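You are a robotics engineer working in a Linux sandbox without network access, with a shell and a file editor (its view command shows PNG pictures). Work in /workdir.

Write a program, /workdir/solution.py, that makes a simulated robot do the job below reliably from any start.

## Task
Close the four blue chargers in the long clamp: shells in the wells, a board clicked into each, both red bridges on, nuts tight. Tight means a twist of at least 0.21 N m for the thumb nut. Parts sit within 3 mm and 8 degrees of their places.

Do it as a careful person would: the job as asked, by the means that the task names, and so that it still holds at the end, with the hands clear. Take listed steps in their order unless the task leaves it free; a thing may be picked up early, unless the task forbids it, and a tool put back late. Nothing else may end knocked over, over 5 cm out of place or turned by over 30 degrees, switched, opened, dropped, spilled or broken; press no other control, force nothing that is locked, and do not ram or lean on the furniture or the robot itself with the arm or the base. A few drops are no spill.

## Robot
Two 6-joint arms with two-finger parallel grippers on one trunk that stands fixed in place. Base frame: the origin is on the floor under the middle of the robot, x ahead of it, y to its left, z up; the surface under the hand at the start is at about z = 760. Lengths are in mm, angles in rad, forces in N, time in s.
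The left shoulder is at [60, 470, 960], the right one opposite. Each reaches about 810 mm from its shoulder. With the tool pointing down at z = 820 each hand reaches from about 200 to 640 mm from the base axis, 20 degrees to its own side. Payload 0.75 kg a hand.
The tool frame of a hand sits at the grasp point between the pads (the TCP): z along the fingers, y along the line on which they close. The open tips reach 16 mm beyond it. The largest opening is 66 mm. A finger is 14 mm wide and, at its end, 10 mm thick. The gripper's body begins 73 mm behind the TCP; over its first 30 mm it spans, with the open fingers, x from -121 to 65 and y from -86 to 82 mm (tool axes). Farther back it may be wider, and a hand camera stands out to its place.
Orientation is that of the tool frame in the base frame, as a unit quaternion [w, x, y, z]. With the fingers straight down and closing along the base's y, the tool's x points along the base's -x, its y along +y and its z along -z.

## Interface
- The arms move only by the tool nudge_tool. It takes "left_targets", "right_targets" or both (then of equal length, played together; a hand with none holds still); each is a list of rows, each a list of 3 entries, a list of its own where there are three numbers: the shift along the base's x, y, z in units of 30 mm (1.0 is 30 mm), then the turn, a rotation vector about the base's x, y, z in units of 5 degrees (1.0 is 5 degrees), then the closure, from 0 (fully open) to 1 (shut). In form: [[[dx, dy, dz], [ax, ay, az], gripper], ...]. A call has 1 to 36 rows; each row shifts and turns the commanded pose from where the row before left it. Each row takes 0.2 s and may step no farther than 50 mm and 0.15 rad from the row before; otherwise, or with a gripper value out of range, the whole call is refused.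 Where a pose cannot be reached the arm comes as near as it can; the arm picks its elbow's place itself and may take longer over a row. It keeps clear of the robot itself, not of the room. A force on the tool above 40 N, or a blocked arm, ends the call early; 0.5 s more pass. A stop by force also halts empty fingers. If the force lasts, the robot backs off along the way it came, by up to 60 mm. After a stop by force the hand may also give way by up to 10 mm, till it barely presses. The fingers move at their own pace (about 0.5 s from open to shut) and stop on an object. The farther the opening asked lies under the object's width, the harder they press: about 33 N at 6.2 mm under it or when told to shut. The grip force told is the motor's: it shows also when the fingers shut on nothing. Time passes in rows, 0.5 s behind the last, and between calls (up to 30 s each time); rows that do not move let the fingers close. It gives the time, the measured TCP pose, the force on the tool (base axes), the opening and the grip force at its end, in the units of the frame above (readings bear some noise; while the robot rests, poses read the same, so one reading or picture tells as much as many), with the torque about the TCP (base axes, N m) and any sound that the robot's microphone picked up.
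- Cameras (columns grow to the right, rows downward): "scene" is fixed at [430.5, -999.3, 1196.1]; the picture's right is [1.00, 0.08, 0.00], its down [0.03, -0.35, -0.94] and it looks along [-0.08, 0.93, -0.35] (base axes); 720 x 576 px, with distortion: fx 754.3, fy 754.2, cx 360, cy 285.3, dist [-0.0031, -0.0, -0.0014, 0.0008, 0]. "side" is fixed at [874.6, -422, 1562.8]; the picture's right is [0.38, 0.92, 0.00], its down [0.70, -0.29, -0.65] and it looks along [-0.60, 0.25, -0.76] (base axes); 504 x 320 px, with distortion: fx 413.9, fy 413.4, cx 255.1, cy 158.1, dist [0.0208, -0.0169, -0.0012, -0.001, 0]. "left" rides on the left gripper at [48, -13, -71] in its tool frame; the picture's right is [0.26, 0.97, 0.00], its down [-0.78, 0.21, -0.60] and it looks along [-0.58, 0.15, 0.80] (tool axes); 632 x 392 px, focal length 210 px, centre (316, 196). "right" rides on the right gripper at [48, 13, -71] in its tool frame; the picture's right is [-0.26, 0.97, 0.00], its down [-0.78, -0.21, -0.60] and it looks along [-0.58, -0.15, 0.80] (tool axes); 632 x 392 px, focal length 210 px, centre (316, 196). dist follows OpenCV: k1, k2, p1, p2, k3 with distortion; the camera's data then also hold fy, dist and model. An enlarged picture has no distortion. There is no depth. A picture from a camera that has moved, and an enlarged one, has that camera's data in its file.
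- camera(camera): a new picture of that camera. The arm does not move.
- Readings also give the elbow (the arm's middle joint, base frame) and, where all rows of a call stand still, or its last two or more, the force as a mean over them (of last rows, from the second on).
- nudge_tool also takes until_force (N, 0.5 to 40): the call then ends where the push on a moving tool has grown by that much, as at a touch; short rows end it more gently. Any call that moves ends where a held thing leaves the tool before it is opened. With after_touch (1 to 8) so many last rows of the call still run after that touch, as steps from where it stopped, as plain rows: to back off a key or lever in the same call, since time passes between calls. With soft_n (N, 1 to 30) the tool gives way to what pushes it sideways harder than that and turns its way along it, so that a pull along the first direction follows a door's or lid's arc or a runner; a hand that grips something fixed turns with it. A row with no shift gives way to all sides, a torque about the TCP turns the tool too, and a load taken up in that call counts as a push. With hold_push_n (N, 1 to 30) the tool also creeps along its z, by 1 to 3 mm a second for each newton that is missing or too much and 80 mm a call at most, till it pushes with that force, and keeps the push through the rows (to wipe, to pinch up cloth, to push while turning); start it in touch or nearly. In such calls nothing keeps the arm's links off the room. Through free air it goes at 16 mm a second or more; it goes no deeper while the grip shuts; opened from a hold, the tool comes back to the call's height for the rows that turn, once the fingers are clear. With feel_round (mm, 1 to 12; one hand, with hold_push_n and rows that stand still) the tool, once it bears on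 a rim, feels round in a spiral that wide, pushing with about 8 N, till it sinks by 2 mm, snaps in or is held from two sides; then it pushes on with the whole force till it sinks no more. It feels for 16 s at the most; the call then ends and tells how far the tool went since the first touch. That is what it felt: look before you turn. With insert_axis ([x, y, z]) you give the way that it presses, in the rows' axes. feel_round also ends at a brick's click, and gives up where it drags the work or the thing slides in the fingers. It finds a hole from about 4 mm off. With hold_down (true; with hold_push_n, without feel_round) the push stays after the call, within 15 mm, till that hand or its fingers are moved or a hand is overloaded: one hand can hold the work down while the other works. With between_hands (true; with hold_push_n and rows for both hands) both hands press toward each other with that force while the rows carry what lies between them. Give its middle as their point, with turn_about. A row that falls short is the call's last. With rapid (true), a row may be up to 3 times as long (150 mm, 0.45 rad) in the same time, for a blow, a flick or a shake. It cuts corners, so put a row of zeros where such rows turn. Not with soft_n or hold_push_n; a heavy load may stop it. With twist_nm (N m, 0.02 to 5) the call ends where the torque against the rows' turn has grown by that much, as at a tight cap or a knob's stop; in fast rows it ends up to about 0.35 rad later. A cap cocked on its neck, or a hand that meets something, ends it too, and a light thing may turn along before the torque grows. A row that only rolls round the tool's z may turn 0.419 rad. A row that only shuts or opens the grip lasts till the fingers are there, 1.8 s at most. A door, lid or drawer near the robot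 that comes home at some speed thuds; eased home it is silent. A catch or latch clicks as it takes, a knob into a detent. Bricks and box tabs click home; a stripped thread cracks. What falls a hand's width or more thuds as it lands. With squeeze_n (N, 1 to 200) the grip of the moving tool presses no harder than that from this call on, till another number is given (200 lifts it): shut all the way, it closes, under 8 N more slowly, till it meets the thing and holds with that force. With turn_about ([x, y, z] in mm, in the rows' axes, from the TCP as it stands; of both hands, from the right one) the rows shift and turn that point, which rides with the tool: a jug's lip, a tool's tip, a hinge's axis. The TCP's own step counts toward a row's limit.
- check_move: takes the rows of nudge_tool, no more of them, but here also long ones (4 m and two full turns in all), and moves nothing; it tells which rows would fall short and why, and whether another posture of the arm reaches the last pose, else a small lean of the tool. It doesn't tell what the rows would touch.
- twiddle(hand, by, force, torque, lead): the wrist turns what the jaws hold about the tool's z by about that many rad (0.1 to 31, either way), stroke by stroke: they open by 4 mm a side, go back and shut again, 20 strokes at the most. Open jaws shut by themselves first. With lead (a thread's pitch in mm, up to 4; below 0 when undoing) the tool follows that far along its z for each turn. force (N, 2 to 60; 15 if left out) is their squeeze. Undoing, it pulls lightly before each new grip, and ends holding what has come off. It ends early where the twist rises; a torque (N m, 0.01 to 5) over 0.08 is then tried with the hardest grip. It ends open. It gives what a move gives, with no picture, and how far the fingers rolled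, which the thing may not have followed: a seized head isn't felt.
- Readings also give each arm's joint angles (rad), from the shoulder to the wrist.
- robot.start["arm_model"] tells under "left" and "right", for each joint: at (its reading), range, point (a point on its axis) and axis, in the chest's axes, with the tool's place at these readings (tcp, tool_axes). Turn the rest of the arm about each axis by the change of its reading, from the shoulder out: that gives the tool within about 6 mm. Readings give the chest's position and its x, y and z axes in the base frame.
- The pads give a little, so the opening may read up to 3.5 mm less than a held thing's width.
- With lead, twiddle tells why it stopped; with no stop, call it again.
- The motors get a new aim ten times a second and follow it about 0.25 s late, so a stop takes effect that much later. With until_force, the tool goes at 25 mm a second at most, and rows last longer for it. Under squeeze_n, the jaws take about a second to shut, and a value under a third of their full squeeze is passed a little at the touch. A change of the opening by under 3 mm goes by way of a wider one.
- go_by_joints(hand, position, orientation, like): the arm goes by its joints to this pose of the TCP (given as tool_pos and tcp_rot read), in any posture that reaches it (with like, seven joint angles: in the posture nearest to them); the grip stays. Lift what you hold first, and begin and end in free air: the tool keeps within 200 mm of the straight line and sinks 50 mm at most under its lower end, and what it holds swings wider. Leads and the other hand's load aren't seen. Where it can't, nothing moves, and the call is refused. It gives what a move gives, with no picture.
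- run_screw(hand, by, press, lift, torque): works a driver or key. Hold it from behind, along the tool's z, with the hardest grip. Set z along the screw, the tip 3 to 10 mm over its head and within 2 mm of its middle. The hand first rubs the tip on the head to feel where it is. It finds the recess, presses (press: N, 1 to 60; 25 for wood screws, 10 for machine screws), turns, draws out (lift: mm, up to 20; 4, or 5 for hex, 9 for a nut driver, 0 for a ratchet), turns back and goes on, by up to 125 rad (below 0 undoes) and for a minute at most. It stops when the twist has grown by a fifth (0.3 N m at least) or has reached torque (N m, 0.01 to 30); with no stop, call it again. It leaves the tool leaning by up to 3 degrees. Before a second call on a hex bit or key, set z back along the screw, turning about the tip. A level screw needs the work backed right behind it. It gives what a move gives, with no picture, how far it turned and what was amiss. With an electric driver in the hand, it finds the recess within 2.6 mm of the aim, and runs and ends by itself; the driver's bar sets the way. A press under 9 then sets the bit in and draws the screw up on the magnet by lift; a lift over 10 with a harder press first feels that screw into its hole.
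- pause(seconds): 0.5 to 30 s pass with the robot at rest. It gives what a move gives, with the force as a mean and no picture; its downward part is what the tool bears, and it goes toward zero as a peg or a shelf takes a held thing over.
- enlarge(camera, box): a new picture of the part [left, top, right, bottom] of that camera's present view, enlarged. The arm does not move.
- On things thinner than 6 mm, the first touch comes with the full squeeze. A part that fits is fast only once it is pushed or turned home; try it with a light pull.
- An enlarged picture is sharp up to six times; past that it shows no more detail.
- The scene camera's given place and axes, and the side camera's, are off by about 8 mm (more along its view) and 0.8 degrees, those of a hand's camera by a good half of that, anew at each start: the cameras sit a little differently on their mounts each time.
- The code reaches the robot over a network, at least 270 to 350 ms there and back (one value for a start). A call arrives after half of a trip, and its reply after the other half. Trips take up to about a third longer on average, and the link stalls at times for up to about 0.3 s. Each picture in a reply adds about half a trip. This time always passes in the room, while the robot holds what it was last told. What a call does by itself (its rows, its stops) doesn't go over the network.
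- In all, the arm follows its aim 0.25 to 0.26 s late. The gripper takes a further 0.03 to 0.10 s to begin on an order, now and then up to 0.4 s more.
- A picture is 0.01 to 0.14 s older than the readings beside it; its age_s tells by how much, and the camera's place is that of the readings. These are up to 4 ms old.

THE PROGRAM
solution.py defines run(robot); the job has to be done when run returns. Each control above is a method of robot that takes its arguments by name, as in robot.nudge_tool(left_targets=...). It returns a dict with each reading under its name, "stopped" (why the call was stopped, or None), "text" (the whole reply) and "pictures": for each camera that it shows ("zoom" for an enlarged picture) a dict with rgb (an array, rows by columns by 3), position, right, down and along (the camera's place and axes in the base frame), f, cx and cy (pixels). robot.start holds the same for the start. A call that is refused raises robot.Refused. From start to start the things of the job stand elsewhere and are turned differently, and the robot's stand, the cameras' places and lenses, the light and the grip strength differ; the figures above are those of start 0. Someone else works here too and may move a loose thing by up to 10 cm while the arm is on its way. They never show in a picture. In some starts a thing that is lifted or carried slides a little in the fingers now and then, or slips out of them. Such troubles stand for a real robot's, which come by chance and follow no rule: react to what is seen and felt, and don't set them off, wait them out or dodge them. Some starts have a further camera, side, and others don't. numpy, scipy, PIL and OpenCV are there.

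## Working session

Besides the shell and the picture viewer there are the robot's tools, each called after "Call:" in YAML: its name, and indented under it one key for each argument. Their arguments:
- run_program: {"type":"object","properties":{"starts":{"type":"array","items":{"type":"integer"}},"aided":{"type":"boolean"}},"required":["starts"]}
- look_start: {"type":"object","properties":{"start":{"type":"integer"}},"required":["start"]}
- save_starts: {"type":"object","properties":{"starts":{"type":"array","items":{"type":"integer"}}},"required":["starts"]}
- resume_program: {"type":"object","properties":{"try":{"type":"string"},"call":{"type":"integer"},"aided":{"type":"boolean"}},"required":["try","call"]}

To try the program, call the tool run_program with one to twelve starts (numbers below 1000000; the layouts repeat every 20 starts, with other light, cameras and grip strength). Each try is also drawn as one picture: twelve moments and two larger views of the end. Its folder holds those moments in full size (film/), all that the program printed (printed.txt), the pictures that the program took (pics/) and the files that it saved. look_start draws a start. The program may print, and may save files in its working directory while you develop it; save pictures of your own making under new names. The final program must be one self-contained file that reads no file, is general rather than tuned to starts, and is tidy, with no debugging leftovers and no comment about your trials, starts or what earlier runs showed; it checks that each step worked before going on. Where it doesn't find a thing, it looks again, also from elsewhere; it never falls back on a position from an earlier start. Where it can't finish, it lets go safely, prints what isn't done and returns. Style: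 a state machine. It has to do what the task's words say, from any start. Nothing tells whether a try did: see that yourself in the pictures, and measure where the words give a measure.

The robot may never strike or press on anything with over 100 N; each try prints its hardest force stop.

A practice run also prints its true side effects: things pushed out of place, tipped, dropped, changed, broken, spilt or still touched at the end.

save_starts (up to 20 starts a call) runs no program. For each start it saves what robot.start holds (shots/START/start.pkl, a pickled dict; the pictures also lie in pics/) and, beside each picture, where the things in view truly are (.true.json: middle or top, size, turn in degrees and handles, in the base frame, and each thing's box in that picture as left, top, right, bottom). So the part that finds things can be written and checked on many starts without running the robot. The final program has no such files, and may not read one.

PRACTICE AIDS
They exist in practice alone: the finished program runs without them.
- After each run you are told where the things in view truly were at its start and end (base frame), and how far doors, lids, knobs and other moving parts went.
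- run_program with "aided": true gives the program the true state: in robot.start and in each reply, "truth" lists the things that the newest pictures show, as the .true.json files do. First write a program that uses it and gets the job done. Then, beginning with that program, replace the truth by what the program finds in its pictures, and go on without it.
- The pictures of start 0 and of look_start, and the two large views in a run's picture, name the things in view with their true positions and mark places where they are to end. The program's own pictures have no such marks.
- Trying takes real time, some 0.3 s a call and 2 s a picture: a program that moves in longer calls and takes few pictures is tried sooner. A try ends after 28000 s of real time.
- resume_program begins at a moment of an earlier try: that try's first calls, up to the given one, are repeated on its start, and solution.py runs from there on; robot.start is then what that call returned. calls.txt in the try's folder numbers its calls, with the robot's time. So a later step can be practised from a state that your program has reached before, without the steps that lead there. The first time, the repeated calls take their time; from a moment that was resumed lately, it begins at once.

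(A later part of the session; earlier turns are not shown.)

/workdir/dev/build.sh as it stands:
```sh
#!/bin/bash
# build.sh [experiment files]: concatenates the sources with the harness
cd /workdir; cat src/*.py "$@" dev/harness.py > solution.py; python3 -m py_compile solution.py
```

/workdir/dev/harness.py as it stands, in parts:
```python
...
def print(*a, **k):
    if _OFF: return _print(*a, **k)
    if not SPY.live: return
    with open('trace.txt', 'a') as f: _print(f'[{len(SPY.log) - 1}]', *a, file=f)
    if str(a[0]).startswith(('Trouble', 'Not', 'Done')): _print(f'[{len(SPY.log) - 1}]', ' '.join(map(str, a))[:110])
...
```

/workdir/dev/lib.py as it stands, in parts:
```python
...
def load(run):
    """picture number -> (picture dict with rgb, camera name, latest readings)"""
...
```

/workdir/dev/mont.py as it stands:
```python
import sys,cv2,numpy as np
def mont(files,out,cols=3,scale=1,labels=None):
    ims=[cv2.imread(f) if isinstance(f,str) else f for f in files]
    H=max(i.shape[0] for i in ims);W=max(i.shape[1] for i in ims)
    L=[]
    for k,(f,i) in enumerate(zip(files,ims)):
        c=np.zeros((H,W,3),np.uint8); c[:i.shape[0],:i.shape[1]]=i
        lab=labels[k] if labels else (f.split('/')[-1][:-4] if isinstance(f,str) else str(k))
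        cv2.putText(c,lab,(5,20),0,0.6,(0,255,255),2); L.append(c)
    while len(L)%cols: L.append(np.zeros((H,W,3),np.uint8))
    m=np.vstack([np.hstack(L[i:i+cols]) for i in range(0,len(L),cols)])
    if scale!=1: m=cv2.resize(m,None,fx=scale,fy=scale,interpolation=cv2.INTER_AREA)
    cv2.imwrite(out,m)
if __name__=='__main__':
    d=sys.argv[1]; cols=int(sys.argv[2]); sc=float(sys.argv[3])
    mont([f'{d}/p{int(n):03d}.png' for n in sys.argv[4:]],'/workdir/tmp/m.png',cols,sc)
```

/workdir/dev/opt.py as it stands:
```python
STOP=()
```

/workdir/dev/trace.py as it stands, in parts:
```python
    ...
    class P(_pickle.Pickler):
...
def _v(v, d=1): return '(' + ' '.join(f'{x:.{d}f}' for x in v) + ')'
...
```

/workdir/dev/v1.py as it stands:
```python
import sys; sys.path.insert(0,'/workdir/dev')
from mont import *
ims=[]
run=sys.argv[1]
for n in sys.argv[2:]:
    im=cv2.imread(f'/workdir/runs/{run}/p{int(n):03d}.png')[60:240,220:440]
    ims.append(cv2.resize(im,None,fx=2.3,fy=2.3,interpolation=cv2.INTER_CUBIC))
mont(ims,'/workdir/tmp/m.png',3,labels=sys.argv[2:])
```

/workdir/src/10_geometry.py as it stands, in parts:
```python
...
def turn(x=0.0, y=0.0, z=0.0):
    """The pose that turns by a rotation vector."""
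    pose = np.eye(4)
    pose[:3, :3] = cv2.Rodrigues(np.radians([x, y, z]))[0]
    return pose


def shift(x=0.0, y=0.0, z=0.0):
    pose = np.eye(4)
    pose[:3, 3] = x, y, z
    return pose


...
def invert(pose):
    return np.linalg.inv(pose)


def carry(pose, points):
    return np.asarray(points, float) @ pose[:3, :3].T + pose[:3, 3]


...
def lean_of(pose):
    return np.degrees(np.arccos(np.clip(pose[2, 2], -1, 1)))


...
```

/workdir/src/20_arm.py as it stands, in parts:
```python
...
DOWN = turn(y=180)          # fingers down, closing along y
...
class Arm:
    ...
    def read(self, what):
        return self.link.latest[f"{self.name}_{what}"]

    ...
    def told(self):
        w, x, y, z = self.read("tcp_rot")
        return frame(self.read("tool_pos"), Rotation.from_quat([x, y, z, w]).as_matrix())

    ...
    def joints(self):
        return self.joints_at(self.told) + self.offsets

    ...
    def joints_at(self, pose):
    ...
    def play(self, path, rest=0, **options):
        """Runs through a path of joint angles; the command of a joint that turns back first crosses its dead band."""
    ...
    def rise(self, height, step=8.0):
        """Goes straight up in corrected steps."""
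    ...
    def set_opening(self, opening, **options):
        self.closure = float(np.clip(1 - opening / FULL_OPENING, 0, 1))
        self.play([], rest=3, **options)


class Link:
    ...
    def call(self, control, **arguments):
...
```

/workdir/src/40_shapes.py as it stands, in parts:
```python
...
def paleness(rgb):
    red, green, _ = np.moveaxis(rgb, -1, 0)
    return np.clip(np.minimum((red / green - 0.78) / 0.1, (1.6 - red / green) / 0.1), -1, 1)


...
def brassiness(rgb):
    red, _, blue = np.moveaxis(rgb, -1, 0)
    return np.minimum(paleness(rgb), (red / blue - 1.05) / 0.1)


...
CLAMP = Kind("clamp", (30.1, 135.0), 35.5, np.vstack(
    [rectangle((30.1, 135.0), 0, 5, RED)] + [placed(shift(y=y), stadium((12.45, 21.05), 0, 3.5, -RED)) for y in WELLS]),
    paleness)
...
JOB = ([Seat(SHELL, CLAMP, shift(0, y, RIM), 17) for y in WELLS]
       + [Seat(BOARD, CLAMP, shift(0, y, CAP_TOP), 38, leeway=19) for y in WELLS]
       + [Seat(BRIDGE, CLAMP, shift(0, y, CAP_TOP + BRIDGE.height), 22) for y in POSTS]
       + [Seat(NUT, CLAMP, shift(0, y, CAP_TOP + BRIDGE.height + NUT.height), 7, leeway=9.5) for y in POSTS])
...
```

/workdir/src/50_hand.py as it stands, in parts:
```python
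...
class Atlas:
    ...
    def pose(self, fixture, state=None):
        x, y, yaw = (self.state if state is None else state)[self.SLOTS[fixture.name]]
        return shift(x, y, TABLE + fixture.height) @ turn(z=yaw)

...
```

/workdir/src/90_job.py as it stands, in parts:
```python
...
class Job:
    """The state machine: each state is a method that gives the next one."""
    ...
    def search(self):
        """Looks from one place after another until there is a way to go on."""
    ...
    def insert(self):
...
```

```bash
cd /workdir; cat > dev/v13.py <<'E'
import sys,re
for f in sys.argv[1:]:
    last=''
    for l in open(f):
        if 'twiddle' in l: last=re.search(r"'stopped': (.*?), 'heard",l).group(1)[:28]
        if 'twists' in l:
            t=re.findall(r'\(([-\d.]+), ([-\d.]+)\)',l); print(f[5:17],last.ljust(28),' '.join(f'{float(a)*100:.0f}' for a,b in t),'|',t[-1][1])
E
python3 dev/v13.py runs/022_start*/trace.txt
```

```text
022_start100 'the grip shut on nothing'   10 19 23 18 20 19 20 23 19 22 19 6 14 20 13 20 14 14 8 9 10 12 15 15 16 16 21 26 25 20 | 0.29
022_start100 'the twist at the wrist rose 7 11 9 9 11 8 6 4 9 6 10 7 6 14 10 13 9 9 10 13 4 12 12 8 12 8 10 9 14 7 | 0.302
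022_start101 'the grip shut on nothing'   3 2 1 5 3 5 4 3 1 5 1 2 1 2 3 6 -4 5 5 5 4 2 0 4 2 3 2 4 2 6 | 0.307
022_start101 'the grip shut on nothing'   6 -1 6 0 0 5 1 3 3 -1 3 0 1 0 3 2 1 -1 4 3 2 -2 3 -5 0 1 3 2 7 1 | 0.308
022_start103 'it has come off its thread  4 8 11 11 11 10 2 5 10 12 12 8 14 11 14 13 12 18 17 15 19 16 14 12 13 19 15 19 20 21 | 0.295
022_start103 'the twist at the wrist rose 11 18 17 15 21 14 21 19 20 18 23 21 20 24 26 23 27 20 23 19 21 18 20 25 30 25 24 19 26 19 | 0.298
022_start104 'it has come off its thread  7 1 4 3 2 2 5 9 11 5 15 12 20 14 10 16 18 19 12 18 16 16 22 18 14 16 19 18 20 18 | 0.297
022_start104 'the arm has no room for the -4 -12 -5 -3 -14 -4 -4 -9 -11 -5 -6 -12 -3 -3 -3 -3 6 -5 4 -1 2 -1 2 -1 -1 1 0 1 -2 1 | 0.298
022_start110 'the twist at the wrist rose 14 10 13 12 11 8 9 3 4 9 9 7 16 16 19 17 20 17 18 25 29 24 23 30 34 30 27 25 26 29 | 0.285
022_start110 'the grip shut on nothing'   5 1 -1 4 4 8 1 8 3 2 1 4 3 5 1 0 2 4 7 3 -1 4 2 4 3 -1 4 5 12 9 | 0.294
022_start111 'the twist at the wrist rose 7 17 22 17 18 17 17 13 18 16 22 23 26 19 16 16 13 18 15 17 16 20 17 17 11 17 16 17 20 17 | 0.293
022_start111 'it turns too hard, or the s 9 16 25 20 22 18 24 18 23 29 17 22 30 16 21 23 20 21 24 27 20 26 25 19 22 25 16 20 17 15 | 0.298
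022_start113 'the grip shut on nothing'   5 8 4 7 6 7 7 9 9 3 3 5 8 8 4 8 8 5 2 -0 5 8 5 8 5 9 7 1 6 6 | 0.299
022_start113 'the twist at the wrist rose -0 -1 10 2 6 5 5 4 4 2 6 2 3 1 5 9 3 4 10 4 5 5 1 5 4 2 6 2 5 5 | 0.301
022_start115 'the twist at the wrist rose 9 7 2 6 6 3 2 -1 3 5 1 4 3 8 4 5 5 2 2 5 5 6 3 6 5 4 5 2 5 -0 | 0.3
022_start117 'the grip shut on nothing'   4 -0 4 -0 1 1 2 1 1 -0 0 3 -1 6 4 3 3 3 4 4 2 1 -0 2 2 1 2 3 0 2 | 0.304
```

```bash
cd /workdir; for s in 115 116 117 105; do echo "#### $s"; grep -B7 -m1 -E "not seen on its stud|arm was blocked" runs/022_start$s/trace.txt | cut -c1-220; done; python3 - <<'E'
import pickle
for s,c in ((115,730),(116,596),(117,867),(105,738)):
    log=pickle.load(open(f'/workdir/runs/022_start{s}/log.pkl','rb'))
    for i in range(c-1,c+4):
        n,k,r=log[i]
        if 'right_tool_pos' in r: print(s,i,n,r['right_tool_pos'],r['right_joint angles'],r['right_width'],r.get('stopped'))
E
```

```text
#### 115
[708]    confirm p57 nut True s1.00/52 moved (0.2 -0.2 -1.7 -0.0 0.0 -0.0) at (-0.2 -65.0 60.4) 
[721]    lower n12 met=False [-0.1 -1.8 z2.5 F2] [-0.1 -1.9 z2.2 F3] [-0.2 -2.2 z1.7 F2] [-0.2 -2.0 z1.6 F2] [1.7 -1.3 z1.7 F3] [2.3 -1.1 z1.0 F3] [1.5 -2.3 z-0.2 F4]
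[722]    twiddle 10 {'fingers rolled': 5.952, 'strokes': 4, 'stopped': None, 'heard': None, 'right_width': 65.9, 't': 1613.9}
[724]    confirm p58 nut True s1.00/52 moved (-0.1 0.2 -1.4 -0.1 -0.0 0.0) at (-0.3 -64.8 59.1) 
[729]    lower n4 met=False [-0.7 -1.6 z1.8 F-1] [0.2 -1.3 z1.6 F-2] [-0.2 -0.5 z1.8 F-2] [-0.8 -1.8 z-0.9 F0]
[730]    twiddle 10 {'fingers rolled': 3.805, 'strokes': 4, 'stopped': 'the twist at the wrist rose to the torque asked for', 'heard': None, 'right_width': 66.1, 't': 1681.3}
[732]    confirm p59 nut False s1.00/52 moved (0.0 0.0 0.0 0.0 -0.0 0.0) at (-0.3 -64.8 59.1) 
[732] Trouble: the nut is not seen on its stud
#### 116
[576]    load p49 True s0.95/52 slid (-0.3 -0.5 -1.7 -0.4 -0.0 -0.0) w26.4 
[582]    lower n6 met=True [-0.3 0.9 z28.0 F2] [0.3 0.4 z22.7 F3] [0.1 0.1 z18.5 F2] [-0.2 0.9 z15.3 F2] [0.1 -0.6 z12.5 F6] [0.3 -0.6 z12.4 F14]
[583]    twiddle 10 {'fingers rolled': 4.538, 'strokes': 3, 'stopped': None, 'heard': None, 'right_width': 65.8, 't': 1045.9}
[585]    confirm p50 nut True s0.93/51 moved (0.2 -1.5 -0.6 0.1 -0.3 -0.0) at (0.2 63.5 65.8) 
[595]    lower n8 met=False [0.2 -1.1 z3.6 F-3] [-0.1 -0.9 z3.4 F-3] [-1.1 1.0 z3.6 F-0] [-0.4 -0.4 z3.8 F-1] [1.3 -0.1 z3.6 F4] [0.2 0.3 z2.6 F2] [-0.5 0.1 z-0.3 F2]
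[596]    twiddle 10 {'fingers rolled': 10.001, 'strokes': 4, 'stopped': None, 'heard': None, 'right_width': 65.5, 't': 1122.7}
[598]    confirm p51 nut False s1.00/52 moved (0.0 0.0 0.0 -0.0 -0.0 0.0) at (0.2 63.5 65.8) 
[598] Trouble: the nut is not seen on its stud
#### 117
[836]    confirm p64 nut True s1.00/52 moved (0.2 0.4 -1.6 -0.2 -0.1 0.0) at (-0.1 -64.6 64.2) 
[848]    lower n10 met=False [-1.1 2.8 z6.0 F-1] [-1.0 2.9 z5.9 F-0] [-1.4 2.4 z5.9 F-2] [-1.9 2.5 z6.2 F-1] [-2.5 3.4 z6.2 F0] [-1.6 3.3 z3.3 F4] [-2.1 3.3 z0.4 F3]
[849]    twiddle 10 {'fingers rolled': 10.001, 'strokes': 7, 'stopped': None, 'heard': None, 'right_width': 41.6, 't': 1685.9}
[851]    confirm p65 nut True s0.94/52 moved (0.0 -0.6 -1.7 0.5 -0.0 0.0) at (-0.1 -65.2 62.5) 
[866]    lower n13 met=False [-1.7 2.7 z1.8 F-2] [-1.8 2.7 z2.0 F-1] [-2.0 2.7 z2.0 F-2] [-0.5 3.7 z2.2 F-0] [-1.5 3.7 z1.1 F0] [-1.7 3.7 z1.0 F0] [-2.0 3.7 z0.1 F-0]
[867]    twiddle 10 {'fingers rolled': 10.001, 'strokes': 4, 'stopped': None, 'heard': None, 'right_width': 65.6, 't': 1761.9}
[869]    confirm p66 nut False s1.00/52 moved (0.0 -0.0 0.0 0.0 -0.0 -0.0) at (-0.1 -65.2 62.5) 
[869] Trouble: the nut is not seen on its stud
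#### 105
[718] == 10 nut right cost 0 tilt 0 along 0 from (251 -259 776) to clamp (0 65 59)
[720]    confirm p60 nut True s1.00/52 moved (-1.2 -4.0 -0.2 1.0 0.6 0.0) at (250.0 -262.8 775.8) 
[728]    lower n8 met=False [1.0 0.3 z23.0 F4] [-1.0 -2.0 z15.3 F3] [-0.8 -1.3 z11.0 F3] [-0.6 -1.1 z8.1 F3] [0.5 0.3 z5.5 F3] [0.5 0.1 z2.9 F3] [0.7 0.3 z-0.6 F3]
[732]    load p61 True s0.92/52 slid (-0.1 -0.8 -0.2 0.3 0.0 -0.0) w26.6 
[737]    lower n5 met=True [2.0 -0.0 z27.4 F2] [0.1 0.4 z21.6 F2] [0.4 0.7 z18.1 F2] [-0.2 0.5 z15.2 F3] [-0.1 -0.1 z12.5 F8]
[738]    twiddle 10 {'fingers rolled': 6.65, 'strokes': 4, 'stopped': None, 'heard': None, 'right_width': 65.5, 't': 1369.5}
[740]    confirm p62 nut True s1.00/52 moved (-0.3 -0.4 -1.4 -0.1 -0.1 0.0) at (-0.3 64.6 65.1) 
[741] Trouble: the right arm was stopped: stopped in row 25 (right hand): the arm was blocked; the commanded pose is now the measured one
115 729 nudge_tool [409.9, -347.3, 859.1] [0.34, 0.244, 0.0, 1.962, -0.005, 0.941, 3.025] 44.0 None
115 730 twiddle [415.2, -347.4, 866.7] [0.344, 0.241, 0.0, 1.937, -0.024, 0.963, 0.607] 66.1 the twist at the wrist rose to the torque asked for
115 731 nudge_tool [415.0, -346.6, 866.6] [0.344, 0.241, 0.0, 1.937, -0.021, 0.963, 0.597] 43.8 None
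115 733 nudge_tool [406.8, -346.8, 891.5] [0.36, 0.194, 0.0, 1.908, -0.038, 1.075, 1.852] 41.0 None
116 595 nudge_tool [409.9, -265.1, 867.5] [0.543, 0.325, 0.0, 1.799, -0.03, 1.026, -2.983] 43.8 None
116 596 twiddle [416.5, -269.2, 870.2] [0.522, 0.332, 0.0, 1.78, -0.019, 1.04, 0.679] 65.5 None
116 597 nudge_tool [417.0, -270.4, 870.3] [0.522, 0.332, 0.0, 1.78, -0.028, 1.04, 0.689] 43.7 None
116 599 nudge_tool [409.1, -268.9, 897.0] [0.541, 0.279, 0.0, 1.759, -0.04, 1.127, 2.079] 40.6 None
117 866 nudge_tool [409.6, -291.8, 863.7] [0.499, 0.305, 0.0, 1.848, -0.066, 1.014, -3.058] 43.7 None
117 867 twiddle [411.2, -295.6, 861.6] [0.483, 0.304, 0.0, 1.859, -0.054, 0.998, 0.691] 65.6 None
117 868 nudge_tool [410.8, -295.2, 861.5] [0.483, 0.304, 0.0, 1.859, -0.052, 0.998, 0.691] 43.5 None
117 870 nudge_tool [411.5, -297.2, 898.0] [0.482, 0.257, 0.0, 1.792, -0.054, 1.136, 1.958] 40.5 None
105 737 nudge_tool [407.6, -158.3, 865.5] [0.731, 0.48, 0.0, 1.553, -0.002, 1.073, 2.307] 26.3 None
105 738 twiddle [412.7, -157.8, 855.0] [0.716, 0.522, 0.0, 1.517, 0.023, 1.091, 3.06] 65.5 None
105 739 nudge_tool [412.6, -158.1, 854.6] [0.716, 0.522, 0.0, 1.518, 0.024, 1.091, 3.058] 43.7 None
105 741 nudge_tool [409.3, -161.9, 851.8] [0.707, 0.522, 0.0, 1.532, 0.044, 1.094, 1.138] 50.0 stopped in row 25 (right hand): the arm was blocked; the commanded pose is now the measured one
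```

```bash
cd /workdir; python3 - <<'E'
import json,glob,pickle
f=sorted(glob.glob('shots/0/pics/*right*.true.json')+glob.glob('shots/0/pics/*side*.true.json'))[-1]
T=json.load(open(f)); T=T if isinstance(T,list) else T.get('things',T)
for t in T:
    if 'nut' in str(t): print(t)
s=pickle.load(open('shots/0/start.pkl','rb')); print(s['arm_model']['right']['range'])
E
python3 - <<'E'
import sys; sys.path.insert(0,'/workdir/dev')
from mont import *
ims=[]
for run,n in (('022_start115',59),('022_start116',51),('022_start117',66),('022_start110',57),('022_start110',58),('022_start103',56)):
    im=cv2.imread(f'/workdir/runs/{run}/p{n:03d}.png')[90:230,240:400]
    ims.append(cv2.resize(im,None,fx=3.2,fy=3.2,interpolation=cv2.INTER_CUBIC))
mont(ims,'/workdir/tmp/m.png',3)
E
```

```text
{'name': 'thumb nut', 'centre': [383.0, -379.0, 768.0], 'size': [28.0, 28.0, 16.0], 'yaw': -62.0, 'tilt': 0, 'foot_top_z': [760.0, 776.0], 'box': [184, 224, 197, 237]}
{'name': 'thumb nut', 'centre': [390.0, -282.0, 768.0], 'size': [28.0, 28.0, 16.0], 'yaw': 133.0, 'tilt': 0, 'foot_top_z': [760.0, 776.0], 'box': [227, 213, 239, 225]}
[[-3.05433, 3.05433], [-1.81514, 1.22173], [0.0, 0.0], [0.03491, 3.10669], [-3.05433, 3.05433], [-1.8326, 2.19911], [-3.05433, 3.05433]]
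```

View /workdir/tmp/m.png

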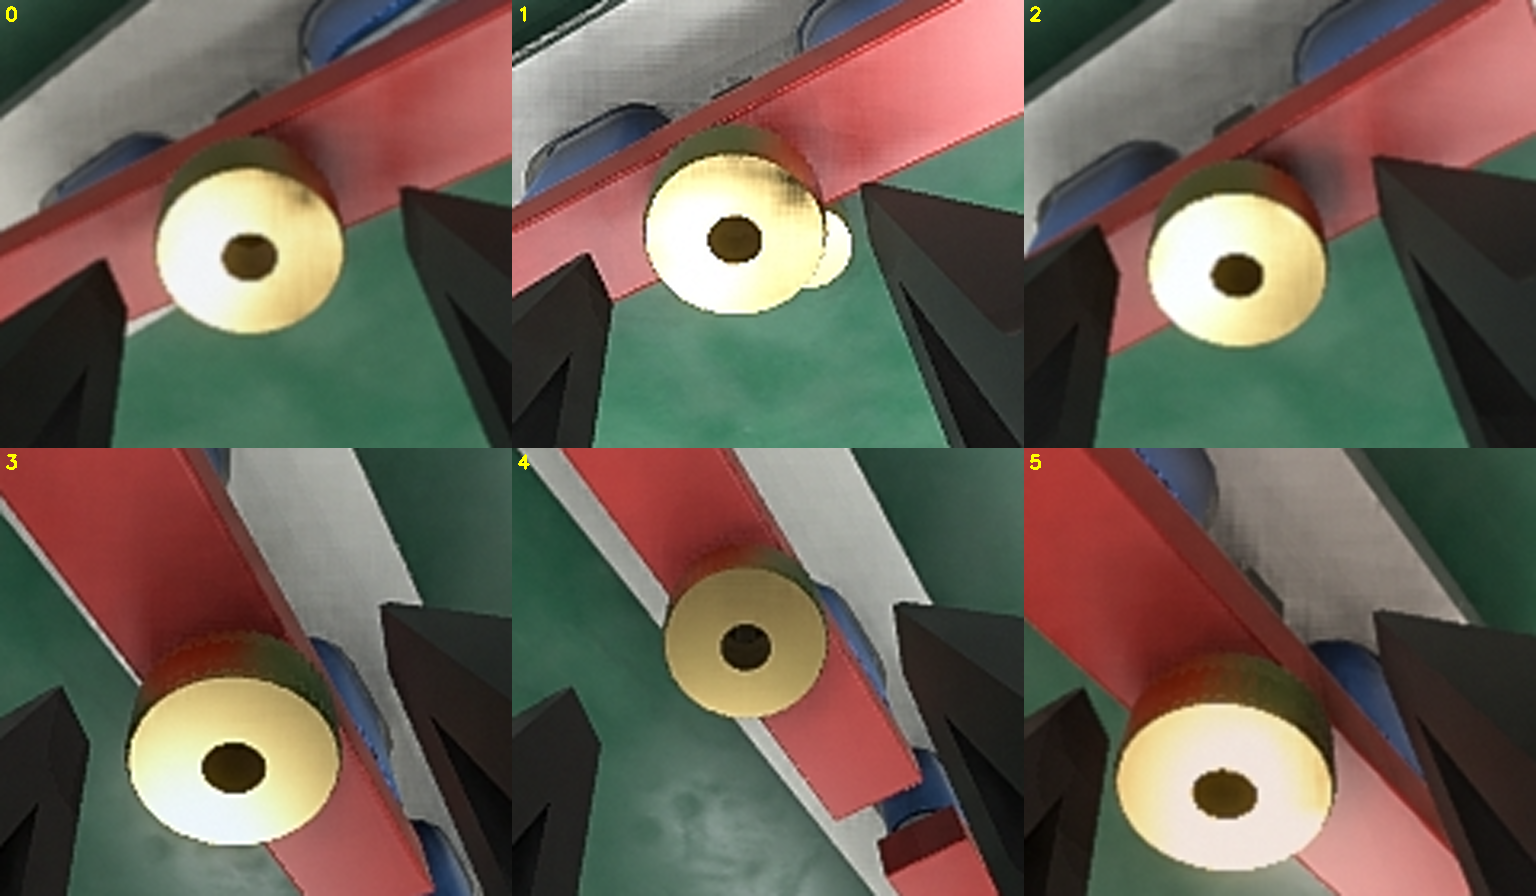

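```bash
cd /workdir; python3 - <<'E'
p='src/40_shapes.py'; s=open(p).read()
s=s.replace('''    red, _, blue = np.moveaxis(rgb, -1, 0)
    return np.minimum(paleness(rgb), (red / blue - 1.05) / 0.1)
''','''    red, _, blue = np.moveaxis(rgb, -1, 0)
    return np.minimum(paleness(rgb), np.maximum((red / blue - 1.05) / 0.1, (blue > 215) - 1))
''')
open(p,'w').write(s)
E
cat > dev/x2.py <<'E'
JOB[:]=[JOB[i] for i in (0,3,4,7,8,10)]; STOP=()
def _truth(job):
    h=job.right; r=job.link.call('camera',camera='right'); C=job.bench.atlas.pose(CLAMP)@shift(y=65)
    T=[t for t in r.get('truth',[]) if 'nut' in t['name'] and t['centre'][2]>830]
    return [(t['centre'][2],t['yaw'],t['tilt']) for t in T]
def _say(job,tag,truth=True):
    h=job.right; C=job.bench.atlas.pose(CLAMP)@shift(y=65); r=job.link.latest
    print(tag,'tool',_v(carry(invert(C),h.pose[:3,3])),'lean',round(lean_of(h.pose@DOWN),1),'q6',round(np.degrees(h.joints[5]),1),'w',h.opening,h.read('finger_force'),'F',_v(h.force,0),'T',h.read('ft_torque'),r.get('heard') or '',_truth(job) if truth else '')
def roll(h,by,sink=0,rest=2,**k):
    n=int(abs(by)/.14)+1; P=h.pose
    try: h.play([h.joints_at(shift(z=-sink*t)@P@turn(z=np.degrees(by)*t)) for t in np.arange(1,n+1)/n],rest=rest,**k)
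    except Trouble as t: print('   ',t); return True
def twist(h): return -h.told[:3,2]@h.read('ft_torque')
def screw(self):
    h=self.right; _say(self,'begin'); done=0
    for i in range(10):
        for j in range(2):
            by=(2.85-h.joints[5])/(2-j); roll(h,by,sink=by*.2); _say(self,'turned',j)
            if twist(h)>.13: done=1; break
        if done: break
        h.set_opening(38); roll(h,-2.85-h.joints[5],rest=1); _say(self,'back',0)
        h.set_opening(0,squeeze_n=15); _say(self,'shut',0)
    h.set_opening(38); roll(h,-1-h.joints[5],rest=1); _say(self,'back')
    h.set_opening(0,squeeze_n=200); _say(self,'hard')
    for i in range(20):
        roll(h,.12,rest=0 if i%2 else 2); _say(self,'step')
        if twist(h)>.42: break
    self.link.call('pause',seconds=3); _say(self,'pause',0)
    h.set_opening(40); _say(self,'open'); h.rise(30); _say(self,'end')
Job.screw=screw
E
dev/build.sh dev/x2.py dev/trace.py
```

```text
(no output)
```

Call:
run_program:
  starts: [123,133,136]
  aided: true

```text
start 123: the program ran to its end; ended at 785 s after 482 calls; force stops 0; side effects: bridge is still touched; picture: runs/023_start123/film.png
truly, at the start (base frame, mm): blue shell middle [404.0, 7.0, 793.0], turned -103.0 degrees; blue shell middle [391.0, -51.0, 793.0], turned -103.0 degrees; blue shell middle [378.0, -110.0, 793.0], turned -103.0 degrees; blue shell middle [365.0, -168.0, 793.0], turned -103.0 degrees; red bridge middle [353.0, 136.0, 767.0], turned -32.0 degrees; red bridge middle [351.0, -371.0, 767.0], turned 82.0 degrees; tested board middle [352.0, 19.0, 791.0], turned -102.0 degrees; tested board middle [339.0, -39.0, 791.0], turned -102.0 degrees; tested board middle [326.0, -98.0, 791.0], turned -102.0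 degrees; tested board middle [312.0, -156.0, 791.0], turned -102.0 degrees; thumb nut middle [480.0, -133.0, 768.0], turned 25.0 degrees; thumb nut middle [467.0, -233.0, 768.0], turned 178.0 degrees; grey kit tray middle [358.0, -74.0, 774.0], turned -103.0 degrees; fitted charger board middle [591.0, -266.0, 770.0], turned -50.0 degrees; charger middle [600.0, -258.0, 770.0], turned -50.0 degrees; closing jig middle [630.0, -380.0, 781.0], turned -90.0 degrees
truly, at the end (base frame, mm): blue shell middle [405.0, 8.0, 793.0], turned -103.0 degrees; blue shell middle [392.0, -50.0, 793.0], turned -103.0 degrees; blue shell middle [410.0, -280.0, 793.0], turned -90.0 degrees; blue shell middle [411.0, -351.0, 793.0], turned -90.0 degrees; red bridge middle [409.0, -316.0, 863.0], turned 90.0 degrees; red bridge middle [411.0, -314.0, 832.0], turned -90.0 degrees; tested board middle [352.0, 20.0, 791.0], turned -103.0 degrees; tested board middle [339.0, -38.0, 791.0], turned -103.0 degrees; tested board middle [410.0, -280.0, 804.0], turned -91.0 degrees; tested board middle [411.0, -351.0, 804.0], turned -89.0 degrees; thumb nut middle [480.0, -133.0, 768.0], turned 25.0 degrees; thumb nut middle [467.0, -233.0, 768.0], turned 178.0 degrees; charger middle [600.0, -258.0, 770.0], turned -50.0 degrees; fitted charger board middle [567.0, -164.0, 770.0], turned -105.0 degrees; charger middle [578.0, -167.0, 770.0], turned -105.0 degrees; closing jig middle [630.0, -380.0, 781.0], turned -90.0 degrees
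truly, parts that move: tester power button slides from 0 (shut) to 3 (open) mm: -0 at the start, -0 to -0 on the way, -0 at the end; test button slides from 0 (shut) to 3 (open) mm: -0 at the start, -0 to -0 on the way, -0 at the end
[43] Trouble: the shell stopped 13 mm over its seat
[242] Trouble: the bridge is not seen in its seat
[300] Trouble: the bridge stopped 14 mm over its seat
[314] Trouble: the bridge stopped 14 mm over its seat
[332] Trouble: the bridge stopped 14 mm over its seat
[354] Trouble: the bridge stopped 14 mm over its seat
[371] Trouble: the bridge stopped 14 mm over its seat
[386] Trouble: the bridge stopped 14 mm over its seat
[405] Trouble: the bridge stopped 14 mm over its seat
[420] Trouble: the bridge stopped 14 mm over its seat
[435] Trouble: the bridge stopped 14 mm over its seat
[450] Trouble: the bridge stopped 14 mm over its seat
[466] Trouble: the bridge stopped 14 mm over its seat
[482] Trouble: the bridge stopped 14 mm over its seat
real time 827 calls 482 pics 40

start 133: the program ran to its end; ended at 504 s after 320 calls; force stops 0; side effects: lot board is still touched; picture: runs/023_start133/film.png
truly, at the start (base frame, mm): blue shell middle [401.0, 96.0, 793.0], turned -90.0 degrees; blue shell middle [401.0, 36.0, 793.0], turned -90.0 degrees; blue shell middle [401.0, -24.0, 793.0], turned -90.0 degrees; blue shell middle [401.0, -84.0, 793.0], turned -90.0 degrees; red bridge middle [270.0, 142.0, 767.0], turned 62.0 degrees; red bridge middle [271.0, -31.0, 767.0], turned 67.0 degrees; tested board middle [347.0, 96.0, 791.0], turned -90.0 degrees; tested board middle [347.0, 36.0, 791.0], turned -90.0 degrees; tested board middle [347.0, -24.0, 791.0], turned -90.0 degrees; tested board middle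 [347.0, -84.0, 791.0], turned -90.0 degrees; thumb nut middle [471.0, -99.0, 768.0], turned -150.0 degrees; thumb nut middle [332.0, -245.0, 768.0], turned -43.0 degrees; grey kit tray middle [374.0, 6.0, 774.0], turned -90.0 degrees; tester power button middle [544.0, 75.0, 787.0], slid to -0.0 (shut 0.0, open 3.0); test button middle [544.0, 122.0, 787.0], slid to -0.0 (shut 0.0, open 3.0); usb test plug middle [503.0, 25.0, 764.0], turned -90.0 degrees
truly, at the end (base frame, mm): blue shell middle [401.0, 96.0, 793.0], turned -90.0 degrees; blue shell middle [401.0, 36.0, 793.0], turned -90.0 degrees; blue shell middle [410.0, -177.0, 792.0], turned -90.0 degrees; blue shell middle [410.0, -249.0, 792.0], turned -90.0 degrees; red bridge middle [270.0, 142.0, 767.0], turned 62.0 degrees; red bridge middle [271.0, -31.0, 767.0], turned 67.0 degrees; tested board middle [347.0, 96.0, 791.0], turned -90.0 degrees; tested board middle [347.0, 37.0, 791.0], turned -90.0 degrees; tested board middle [410.0, -251.0, 849.0], turned -90.0 degrees; tested board middle [410.0, -249.0, 804.0], turned -88.0 degrees; thumb nut middle [471.0, -99.0, 768.0], turned -150.0 degrees; thumb nut middle [332.0, -245.0, 768.0], turned -43.0 degrees; fitted charger board middle [591.0, -166.0, 770.0], turned -50.0 degrees; charger middle [600.0, -158.0, 770.0], turned -50.0 degrees; closing jig middle [630.0, -280.0, 781.0], turned -90.0 degrees; fitted charger board middle [567.0, -64.0, 770.0], turned -105.0 degrees
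truly, parts that move: tester power button slides from 0 (shut) to 3 (open) mm: -0 at the start, -0 to -0 on the way, -0 at the end; test button slides from 0 (shut) to 3 (open) mm: -0 at the start, -0 to -0 on the way, -0 at the end
[35] Trouble: the shell stopped 16 mm over its seat
[173] Trouble: the board did not click
[198] Trouble: the board stopped 40 mm over its seat
[210] Trouble: the board stopped 40 mm over its seat
[225] Trouble: the board stopped 40 mm over its seat
[234] Trouble: the board stopped 40 mm over its seat
[244] Trouble: the board stopped 40 mm over its seat
[255] Trouble: the board stopped 40 mm over its seat
[265] Trouble: the board stopped 40 mm over its seat
[275] Trouble: the board stopped 40 mm over its seat
[287] Trouble: the board stopped 40 mm over its seat
[297] Trouble: the board stopped 40 mm over its seat
[307] Trouble: the board stopped 40 mm over its seat
[320] Trouble: the board stopped 40 mm over its seat
real time 535 calls 320 pics 30

start 136: the program ran to its end; ended at 729 s after 368 calls; force stops 5, the hardest at 48 N; side effects: none; picture: runs/023_start136/film.png
truly, at the start (base frame, mm): blue shell middle [436.0, 102.0, 793.0], turned -92.0 degrees; blue shell middle [434.0, 42.0, 793.0], turned -92.0 degrees; blue shell middle [432.0, -18.0, 793.0], turned -92.0 degrees; blue shell middle [430.0, -78.0, 793.0], turned -92.0 degrees; red bridge middle [283.0, -53.0, 767.0], turned -136.0 degrees; red bridge middle [322.0, -158.0, 767.0], turned -165.0 degrees; tested board middle [382.0, 104.0, 791.0], turned -92.0 degrees; tested board middle [380.0, 44.0, 791.0], turned -92.0 degrees; tested board middle [378.0, -16.0, 791.0], turned -92.0 degrees; tested board middle [376.0, -76.0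, 791.0], turned -92.0 degrees; thumb nut middle [270.0, -230.0, 768.0], turned -104.0 degrees; thumb nut middle [460.0, -270.0, 768.0], turned 122.0 degrees; grey kit tray middle [406.0, 13.0, 774.0], turned -92.0 degrees; test button middle [544.0, 72.0, 787.0], slid to -0.0 (shut 0.0, open 3.0); tester power button middle [544.0, 25.0, 787.0], slid to -0.0 (shut 0.0, open 3.0); usb test plug middle [503.0, -25.0, 764.0], turned -90.0 degrees
truly, at the end (base frame, mm): blue shell middle [436.0, 102.0, 793.0], turned -92.0 degrees; blue shell middle [434.0, 42.0, 793.0], turned -92.0 degrees; blue shell middle [410.0, -230.0, 792.0], turned -87.0 degrees; blue shell middle [411.0, -302.0, 792.0], turned -89.0 degrees; red bridge middle [410.0, -265.0, 832.0], turned -84.0 degrees; red bridge middle [322.0, -158.0, 767.0], turned -165.0 degrees; tested board middle [382.0, 104.0, 791.0], turned -92.0 degrees; tested board middle [381.0, 44.0, 791.0], turned -92.0 degrees; tested board middle [410.0, -230.0, 804.0], turned -86.0 degrees; tested board middle [411.0, -302.0, 804.0], turned -85.0 degrees; thumb nut middle [410.0, -265.0, 852.0], turned -124.0 degrees; thumb nut middle [460.0, -270.0, 768.0], turned 122.0 degrees; fitted charger board middle [567.0, -114.0, 770.0], turned -105.0 degrees; charger middle [578.0, -117.0, 770.0], turned -105.0 degrees; fitted charger board middle [591.0, -216.0, 770.0], turned -50.0 degrees; charger middle [600.0, -208.0, 770.0], turned -50.0 degrees
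truly, parts that move: test button slides from 0 (shut) to 3 (open) mm: -0 at the start, -0 to -0 on the way, -0 at the end; tester power button slides from 0 (shut) to 3 (open) mm: -0 at the start, -0 to -0 on the way, -0 at the end
real time 719 calls 368 pics 60
```

```bash
cd /workdir; awk '/> screw/{f=1} f' runs/023_start136/trace.txt | cut -c1-200 | head -75
```

```text
(no output)
```

```bash
cd /workdir; grep -B9 -m1 "not seen in its seat" runs/023_start123/trace.txt | cut -c1-250; grep -B7 -m1 "did not click" runs/023_start133/trace.txt | cut -c1-250; grep -A3 -m1 "did not click" runs/023_start133/trace.txt | cut -c1-250
```

```text
[187]    lower n16 met=True [-0.4 -0.5 z30.8 F3] [0.1 -0.4 z27.7 F3] [-0.2 -0.6 z25.1 F3] [-2.0 -1.3 z20.3 F1] [-1.4 -1.2 z19.2 F2] [0.3 0.0 z17.7 F7] [0.4 0.2 z17.5 F11]
[199]    lower n7 met=True [0.4 1.4 z22.4 F3] [-1.3 0.5 z17.2 F2] [-0.8 -0.6 z14.8 F3] [-0.0 -0.4 z10.5 F2] [-0.1 -0.3 z8.1 F3] [-0.9 -0.7 z5.4 F2] [-1.1 -0.7 z3.8 F5 snap]
[203]    confirm p21 board True s1.00/64 moved (0.5 -1.7 0.1 0.2 0.1 -0.6) at (0.4 100.0 29.1) 
[203] == 4 bridge right cost 36 tilt 0 along 30 from (353 -373 775) to clamp (0 65 43)
[205]    confirm p22 bridge True s1.00/100 moved (1.1 -0.2 0.1 -0.0 -0.1 0.4) at (353.6 -373.0 774.7) missed tray
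[217]    lower n12 met=True [-1.3 -0.3 z4.5 F3] [-1.1 -0.6 z4.0 F2] [-0.5 -0.3 z3.6 F2] [1.3 0.2 z1.8 F4] [0.2 0.1 z1.4 F4] [0.7 0.2 z1.0 F8] [0.9 0.1 z0.8 F10]
[223]    load p23 True s0.91/92 slid (0.7 -0.2 -1.5 -0.6 0.0 0.6) w21.6 
[237]    lower n14 met=True [-0.8 0.1 z18.1 F2] [-0.7 0.1 z15.4 F2] [0.3 0.6 z12.8 F1] [-0.2 0.3 z9.4 F3] [-0.0 0.6 z6.2 F1] [0.2 0.7 z4.5 F5] [0.7 0.9 z4.4 F10]
[242]    confirm p24 bridge False s0.95/94 moved (0.0 0.0 -0.0 0.0 0.0 -0.0) at (1.0 66.1 43.0) 
[242] Trouble: the bridge is not seen in its seat
[104] == 2 board right cost 0 tilt 0 along 0 from (346 -84 811) to clamp (0 29 29)
[106]    confirm p16 board True s1.00/64 moved (0.1 -0.0 -0.0 -0.0 -0.0 -0.0) at (-26.9 -90.0 21.8) 
[114]    lower n8 met=False [-0.6 -1.0 z21.2 F2] [-0.2 -0.4 z15.0 F4] [-0.5 -0.3 z12.3 F2] [-0.9 -1.2 z7.4 F2] [-0.6 -0.4 z4.3 F3] [-0.5 -0.1 z1.6 F3] [-0.1 -0.1 z-0.0 F3]
[121]    load p17 True s0.89/74 slid (-0.1 -0.0 1.1 0.5 -0.1 0.1) w15.8 
[141]    lower n20 met=True [1.2 1.5 z32.8 F2] [1.2 1.3 z30.9 F3] [0.7 -1.2 z26.7 F1] [-0.5 0.3 z25.5 F2] [0.2 0.7 z22.5 F2] [0.9 -0.2 z19.1 F2] [1.0 0.3 z18.2 F10]
[157]    lower n11 met=True [-1.7 -0.9 z8.1 F1] [0.2 0.3 z7.0 F2] [1.2 1.0 z5.7 F6] [1.6 1.0 z4.7 F14] [1.5 0.9 z4.6 F14] [1.8 1.2 z4.5 F18] [1.9 1.4 z4.5 F22]
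[170]    lower n9 met=True [-0.8 0.7 z15.8 F1] [-0.4 1.2 z14.4 F3] [-0.1 -0.5 z9.9 F2] [-1.0 -1.0 z6.8 F3] [-0.4 -0.9 z4.8 F5] [0.0 -0.7 z4.6 F12] [0.5 -0.5 z4.6 F21]
[173] Trouble: the board did not click
[173] Trouble: the board did not click
[173] == 2 board right cost 0 tilt 0 along 0 from (346 -24 811) to clamp (0 29 29)
[175]    confirm p18 board True s0.94/64 moved (0.1 -0.1 -0.0 -0.1 -0.0 -0.1) at (-26.9 -30.1 21.8) 
[183]    lower n8 met=False [-0.7 -1.4 z17.2 F2] [-0.2 -1.2 z13.0 F2] [0.3 -0.7 z9.9 F2] [0.1 -0.7 z7.0 F2] [-0.4 -1.7 z3.3 F2] [-0.3 -1.9 z1.7 F2] [0.3 0.4 z0.6 F2]
```

```bash
cd /workdir; awk '/begin/{f=1} f' runs/023_start136/trace.txt | cut -c1-200 | head -90; python3 - <<'E'
import pickle
log=pickle.load(open('/workdir/runs/023_start133/log.pkl','rb'))
for i in range(138,174):
    n,k,r=log[i]
    if r.get('heard'): print(i,n,r['heard'])
E
python3 dev/v1.py 023_start123 23 24
```

```text
[248] begin tool (-0.1 0.1 68.8) lean 1.2 q6 121.6 w 26.7 29.1 F (-1 -1 7) T [0.11, 0.32, 0.01]  [(854.0, -104.0, 0)]
[249] turned tool (-0.1 0.2 68.6) lean 1.5 q6 142.9 w 26.7 28.9 F (-2 -1 9) T [0.21, 0.38, 0.02]  
[251] turned tool (-0.2 0.2 68.2) lean 1.8 q6 163.6 w 26.7 29.3 F (-4 -2 7) T [0.44, 0.21, 0.05]  [(854.0, -146.0, 0)]
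[254] back tool (2.8 -0.9 59.7) lean 3.4 q6 -161.5 w 38.4 0.2 F (8 3 3) T [0.1, -0.01, -0.15]  
[255] shut tool (1.3 0.0 59.8) lean 3.3 q6 -162.4 w 27.1 13.1 F (5 3 1) T [0.11, -0.01, 0.03]  
[256] turned tool (-1.6 -1.0 61.2) lean 6.1 q6 0.8 w 27.0 14.9 F (-2 -2 -0) T [0.22, -0.1, 0.08]  
[258] turned tool (0.5 1.1 62.2) lean 8.5 q6 163.6 w 27.0 14.3 F (1 -0 -3) T [0.19, -0.06, 0.11]  [(853.0, -113.0, 0)]
[261]     the right arm was stopped: stopped in row 7 (right hand): the force on the tool passed its limit at 40 N (the readings are from after the stop); the commanded pose is now the measured one
[261] back tool (19.8 -4.6 58.1) lean 8.6 q6 -154.8 w 40.9 0.6 F (1 1 -0) T [-0.02, -0.11, -0.11]  
[262] shut tool (20.6 -2.8 58.1) lean 8.2 q6 -155.1 w 0.0 22.6 F (4 2 -3) T [0.05, -0.17, 0.01]  
[263] turned tool (21.4 -10.7 58.7) lean 9.9 q6 3.9 w 0.0 22.4 F (-1 -7 2) T [-0.15, 0.12, 0.06]  
[265] turned tool (21.5 -9.3 57.7) lean 12.5 q6 164.5 w 0.0 22.7 F (-4 -8 4) T [-0.14, 0.1, 0.06]  [(853.0, -73.0, 0)]
[267]     the right arm was stopped: stopped in row 26 (right hand): the force on the tool passed its limit at 40 N (the readings are from after the stop); the commanded pose is now the measured one
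[267] back tool (32.5 11.2 54.8) lean 12.6 q6 -11.7 w 38.8 0.0 F (5 2 -2) T [0.02, 0.01, -0.21]  
[268] shut tool (30.5 10.4 54.9) lean 12.7 q6 -12.0 w 0.2 0.0 F (1 0 -0) T [0.05, 0.0, 0.01]  
[269] turned tool (28.9 9.4 55.1) lean 14.1 q6 76.4 w 0.2 0.1 F (-5 -4 0) T [0.06, 0.0, -0.01]  
[271] turned tool (29.5 10.0 52.7) lean 15.5 q6 164.1 w 0.2 0.1 F (-6 -5 -0) T [0.13, -0.08, 0.03]  [(853.0, -171.0, 0)]
[274] back tool (29.9 11.6 46.9) lean 16.3 q6 -163.0 w 38.2 0.0 F (4 4 -0) T [-0.03, 0.01, -0.03]  
[275] shut tool (29.4 10.8 46.8) lean 16.4 q6 -163.2 w 0.0 16.5 F (4 3 -0) T [-0.01, 0.03, -0.02]  
[276] turned tool (28.2 10.6 50.8) lean 18.7 q6 -0.4 w 0.0 16.3 F (-7 -5 0) T [0.12, -0.13, 0.08]  
[278] turned tool (29.1 11.0 49.2) lean 20.9 q6 163.2 w 0.0 16.2 F (-7 -5 0) T [0.07, -0.06, 0.06]  [(852.0, 31.0, 0)]
[281] back tool (28.9 10.5 39.7) lean 22.0 q6 -162.7 w 38.0 0.0 F (5 3 -2) T [-0.01, 0.05, -0.04]  
[282] shut tool (28.6 10.1 39.6) lean 22.0 q6 -163.0 w 0.9 0.1 F (6 5 -1) T [-0.08, 0.12, -0.01]  
[283] turned tool (28.5 10.8 46.2) lean 25.5 q6 0.3 w 0.9 0.1 F (-8 -6 0) T [0.09, -0.13, 0.06]  
[285] turned tool (28.6 10.0 44.3) lean 28.6 q6 163.1 w 0.9 0.1 F (-8 -6 1) T [0.03, -0.04, 0.02]  [(852.0, -81.0, 0)]
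[287]     the right arm was stopped: stopped in row 34 (right hand): the force on the tool passed its limit at 40 N (the readings are from after the stop); the commanded pose is now the measured one
[287] back tool (34.8 26.9 34.7) lean 28.0 q6 -79.3 w 35.3 0.1 F (7 3 0) T [-0.15, 0.08, -0.06]  
[288] shut tool (30.9 28.7 34.3) lean 27.9 q6 -78.6 w 0.1 15.8 F (1 0 -0) T [-0.1, 0.12, -0.03]  
[289] turned tool (30.8 29.9 34.3) lean 30.1 q6 41.9 w 0.1 16.5 F (-8 -7 1) T [0.17, -0.13, 0.07]  
[291] turned tool (30.3 28.3 33.3) lean 32.3 q6 163.7 w 0.1 15.7 F (-8 -7 1) T [0.1, -0.08, 0.05]  [(852.0, -115.0, 0)]
[293]     the right arm was stopped: stopped in row 31 (right hand): the force on the tool passed its limit at 48 N (the readings are from after the stop); the commanded pose is now the measured one
[293] back tool (34.8 52.5 29.4) lean 30.3 q6 -56.7 w 35.1 0.1 F (7 4 6) T [0.0, 0.35, -0.15]  
[294] shut tool (34.0 52.0 28.9) lean 30.3 q6 -54.8 w 0.4 11.4 F (3 3 1) T [-0.14, 0.08, -0.04]  
[295] turned tool (33.3 50.4 27.7) lean 31.8 q6 54.2 w 0.4 11.6 F (-7 -7 1) T [0.13, -0.11, 0.07]  
[297] turned tool (32.9 50.2 25.6) lean 33.8 q6 163.1 w 0.4 11.2 F (-8 -8 1) T [0.15, -0.12, 0.05]  [(852.0, -116.0, 0)]
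[300] back tool (23.4 66.2 10.8) lean 33.5 q6 -161.7 w 40.1 4.8 F (9 22 -7) T [0.13, -0.08, -0.37]  
[301] shut tool (20.3 70.3 8.2) lean 32.4 q6 -161.7 w 27.4 14.4 F (6 22 -13) T [0.19, -0.08, -0.47]  
[302] turned tool (29.9 50.8 17.8) lean 34.2 q6 -1.6 w 0.1 22.7 F (3 6 6) T [-0.21, 0.24, -0.03]  
[304] turned tool (33.0 51.6 21.2) lean 38.1 q6 162.5 w 0.1 22.6 F (-8 -7 1) T [0.02, -0.02, 0.06]  [(852.0, -118.0, 0)]
[306]     the right arm was stopped: stopped in row 25 (right hand): the force on the tool passed its limit at 46 N (the readings are from after the stop); the commanded pose is now the measured one
[306] back tool (31.4 73.4 11.8) lean 36.6 q6 -8.7 w 37.9 0.0 F (-1 -0 -0) T [0.16, -0.06, 0.08]  
[307] shut tool (30.2 76.6 14.0) lean 36.4 q6 -8.4 w 0.0 9.1 F (1 5 2) T [-0.01, -0.1, 0.03]  
[308] turned tool (30.5 75.0 15.0) lean 37.1 q6 77.5 w 0.0 9.5 F (-8 -7 2) T [0.08, 0.05, 0.02]  
[310] turned tool (30.5 75.4 14.7) lean 38.2 q6 162.8 w 0.0 9.9 F (-10 -7 4) T [0.05, -0.02, 0.07]  [(852.0, -124.0, 0)]
[313] back tool (29.8 69.6 -2.4) lean 40.5 q6 -163.3 w 38.1 0.0 F (5 5 -2) T [0.01, -0.06, 0.04]  
[314] shut tool (29.8 70.4 -2.3) lean 40.1 q6 -163.5 w 32.0 13.3 F (8 8 -4) T [-0.03, 0.17, -0.05]  
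[317] back tool (32.6 71.8 12.8) lean 42.6 q6 -57.8 w 38.6 0.0 F (-10 -11 2) T [0.12, -0.13, 0.1]  [(852.0, -124.0, 0)]
[319] hard tool (29.7 72.1 13.8) lean 43.4 q6 -57.7 w 9.1 28.4 F (-2 -0 7) T [-0.12, 0.34, -0.07]  [(852.0, -124.0, 0)]
[321] step tool (30.0 72.3 14.2) lean 43.5 q6 -51.3 w 7.0 28.9 F (-1 3 11) T [-0.09, 0.3, 0.02]  [(852.0, -124.0, 0)]
[323] step tool (29.8 72.1 15.0) lean 43.7 q6 -44.6 w 5.7 28.6 F (0 4 12) T [0.01, 0.28, 0.08]  [(852.0, -124.0, 0)]
[325] step tool (30.9 72.4 15.2) lean 43.6 q6 -36.9 w 0.0 20.2 F (-0 3 10) T [-0.16, 0.21, -0.03]  [(852.0, -124.0, 0)]
[327] step tool (30.5 72.6 15.4) lean 43.7 q6 -30.3 w 0.0 19.9 F (-10 -8 8) T [0.04, 0.03, 0.05]  [(852.0, -124.0, 0)]
[329] step tool (30.1 72.5 15.8) lean 44.0 q6 -23.5 w 0.0 19.5 F (-3 1 10) T [-0.22, 0.35, -0.09]  [(852.0, -124.0, 0)]
[331] step tool (29.4 72.5 15.9) lean 44.1 q6 -16.9 w 0.0 20.1 F (0 5 12) T [-0.23, 0.42, -0.04]  [(852.0, -124.0, 0)]
[333] step tool (28.9 72.6 16.4) lean 44.3 q6 -10.0 w 0.0 19.5 F (-6 -1 14) T [0.0, 0.31, 0.07]  [(852.0, -124.0, 0)]
[335] step tool (28.4 72.6 17.1) lean 44.4 q6 -3.3 w 0.0 19.6 F (-10 -5 13) T [0.0, 0.2, 0.11]  [(852.0, -124.0, 0)]
[337] step tool (29.1 74.5 16.1) lean 44.1 q6 4.3 w 0.0 19.6 F (-9 -6 6) T [-0.19, 0.16, -0.12]  [(852.0, -124.0, 0)]
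[339] step tool (30.1 75.4 15.5) lean 43.8 q6 11.1 w 0.0 19.7 F (-0 4 5) T [-0.12, 0.18, -0.09]  [(852.0, -124.0, 0)]
[341] step tool (30.6 75.8 14.9) lean 43.7 q6 18.3 w 0.0 19.7 F (0 4 4) T [-0.08, 0.18, -0.09]  [(852.0, -124.0, 0)]
[343] step tool (30.5 76.0 14.8) lean 43.9 q6 24.6 w 0.0 20.0 F (-9 -6 3) T [0.07, -0.01, 0.05]  [(852.0, -124.0, 0)]
[345] step tool (30.6 76.0 14.7) lean 43.8 q6 31.9 w 0.0 19.5 F (-2 1 4) T [-0.04, 0.16, -0.08]  [(852.0, -124.0, 0)]
[347] step tool (30.2 76.2 14.3) lean 44.0 q6 38.7 w 0.0 20.1 F (5 9 6) T [-0.09, 0.18, -0.09]  [(852.0, -124.0, 0)]
[349] step tool (29.8 76.6 14.1) lean 44.0 q6 45.7 w 0.0 19.9 F (0 5 5) T [0.09, 0.0, 0.08]  [(852.0, -124.0, 0)]
[351] step tool (29.7 77.0 14.1) lean 44.0 q6 52.3 w 0.0 20.1 F (-3 2 4) T [-0.04, 0.13, -0.07]  [(852.0, -124.0, 0)]
[353] step tool (29.6 77.1 14.0) lean 44.1 q6 59.3 w 0.0 19.7 F (-8 -5 3) T [0.13, -0.08, 0.12]  [(852.0, -124.0, 0)]
[355] step tool (29.7 77.1 13.9) lean 44.1 q6 66.4 w 0.0 19.9 F (0 5 4) T [-0.07, 0.14, -0.07]  [(852.0, -124.0, 0)]
[357] step tool (29.5 77.3 13.7) lean 44.1 q6 73.2 w 0.0 19.5 F (-1 3 4) T [-0.01, 0.1, -0.06]  [(852.0, -124.0, 0)]
[359] step tool (29.2 77.4 13.3) lean 44.1 q6 80.0 w 0.0 20.0 F (3 9 6) T [-0.04, 0.19, -0.06]  [(852.0, -124.0, 0)]
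[360] pause tool (29.2 77.3 13.4) lean 44.3 q6 80.2 w 0.0 20.4 F (-1 4 4) T [0.08, 0.06, -0.02]  
[362] open tool (29.0 77.6 13.2) lean 44.3 q6 80.2 w 39.9 0.0 F (3 4 0) T [-0.17, 0.04, -0.09]  [(852.0, -124.0, 0)]
[368] end tool (29.9 79.0 45.3) lean 44.3 q6 78.5 w 40.0 0.0 F (2 3 -3) T [0.02, 0.02, -0.03]  [(852.0, -124.0, 0)]
```

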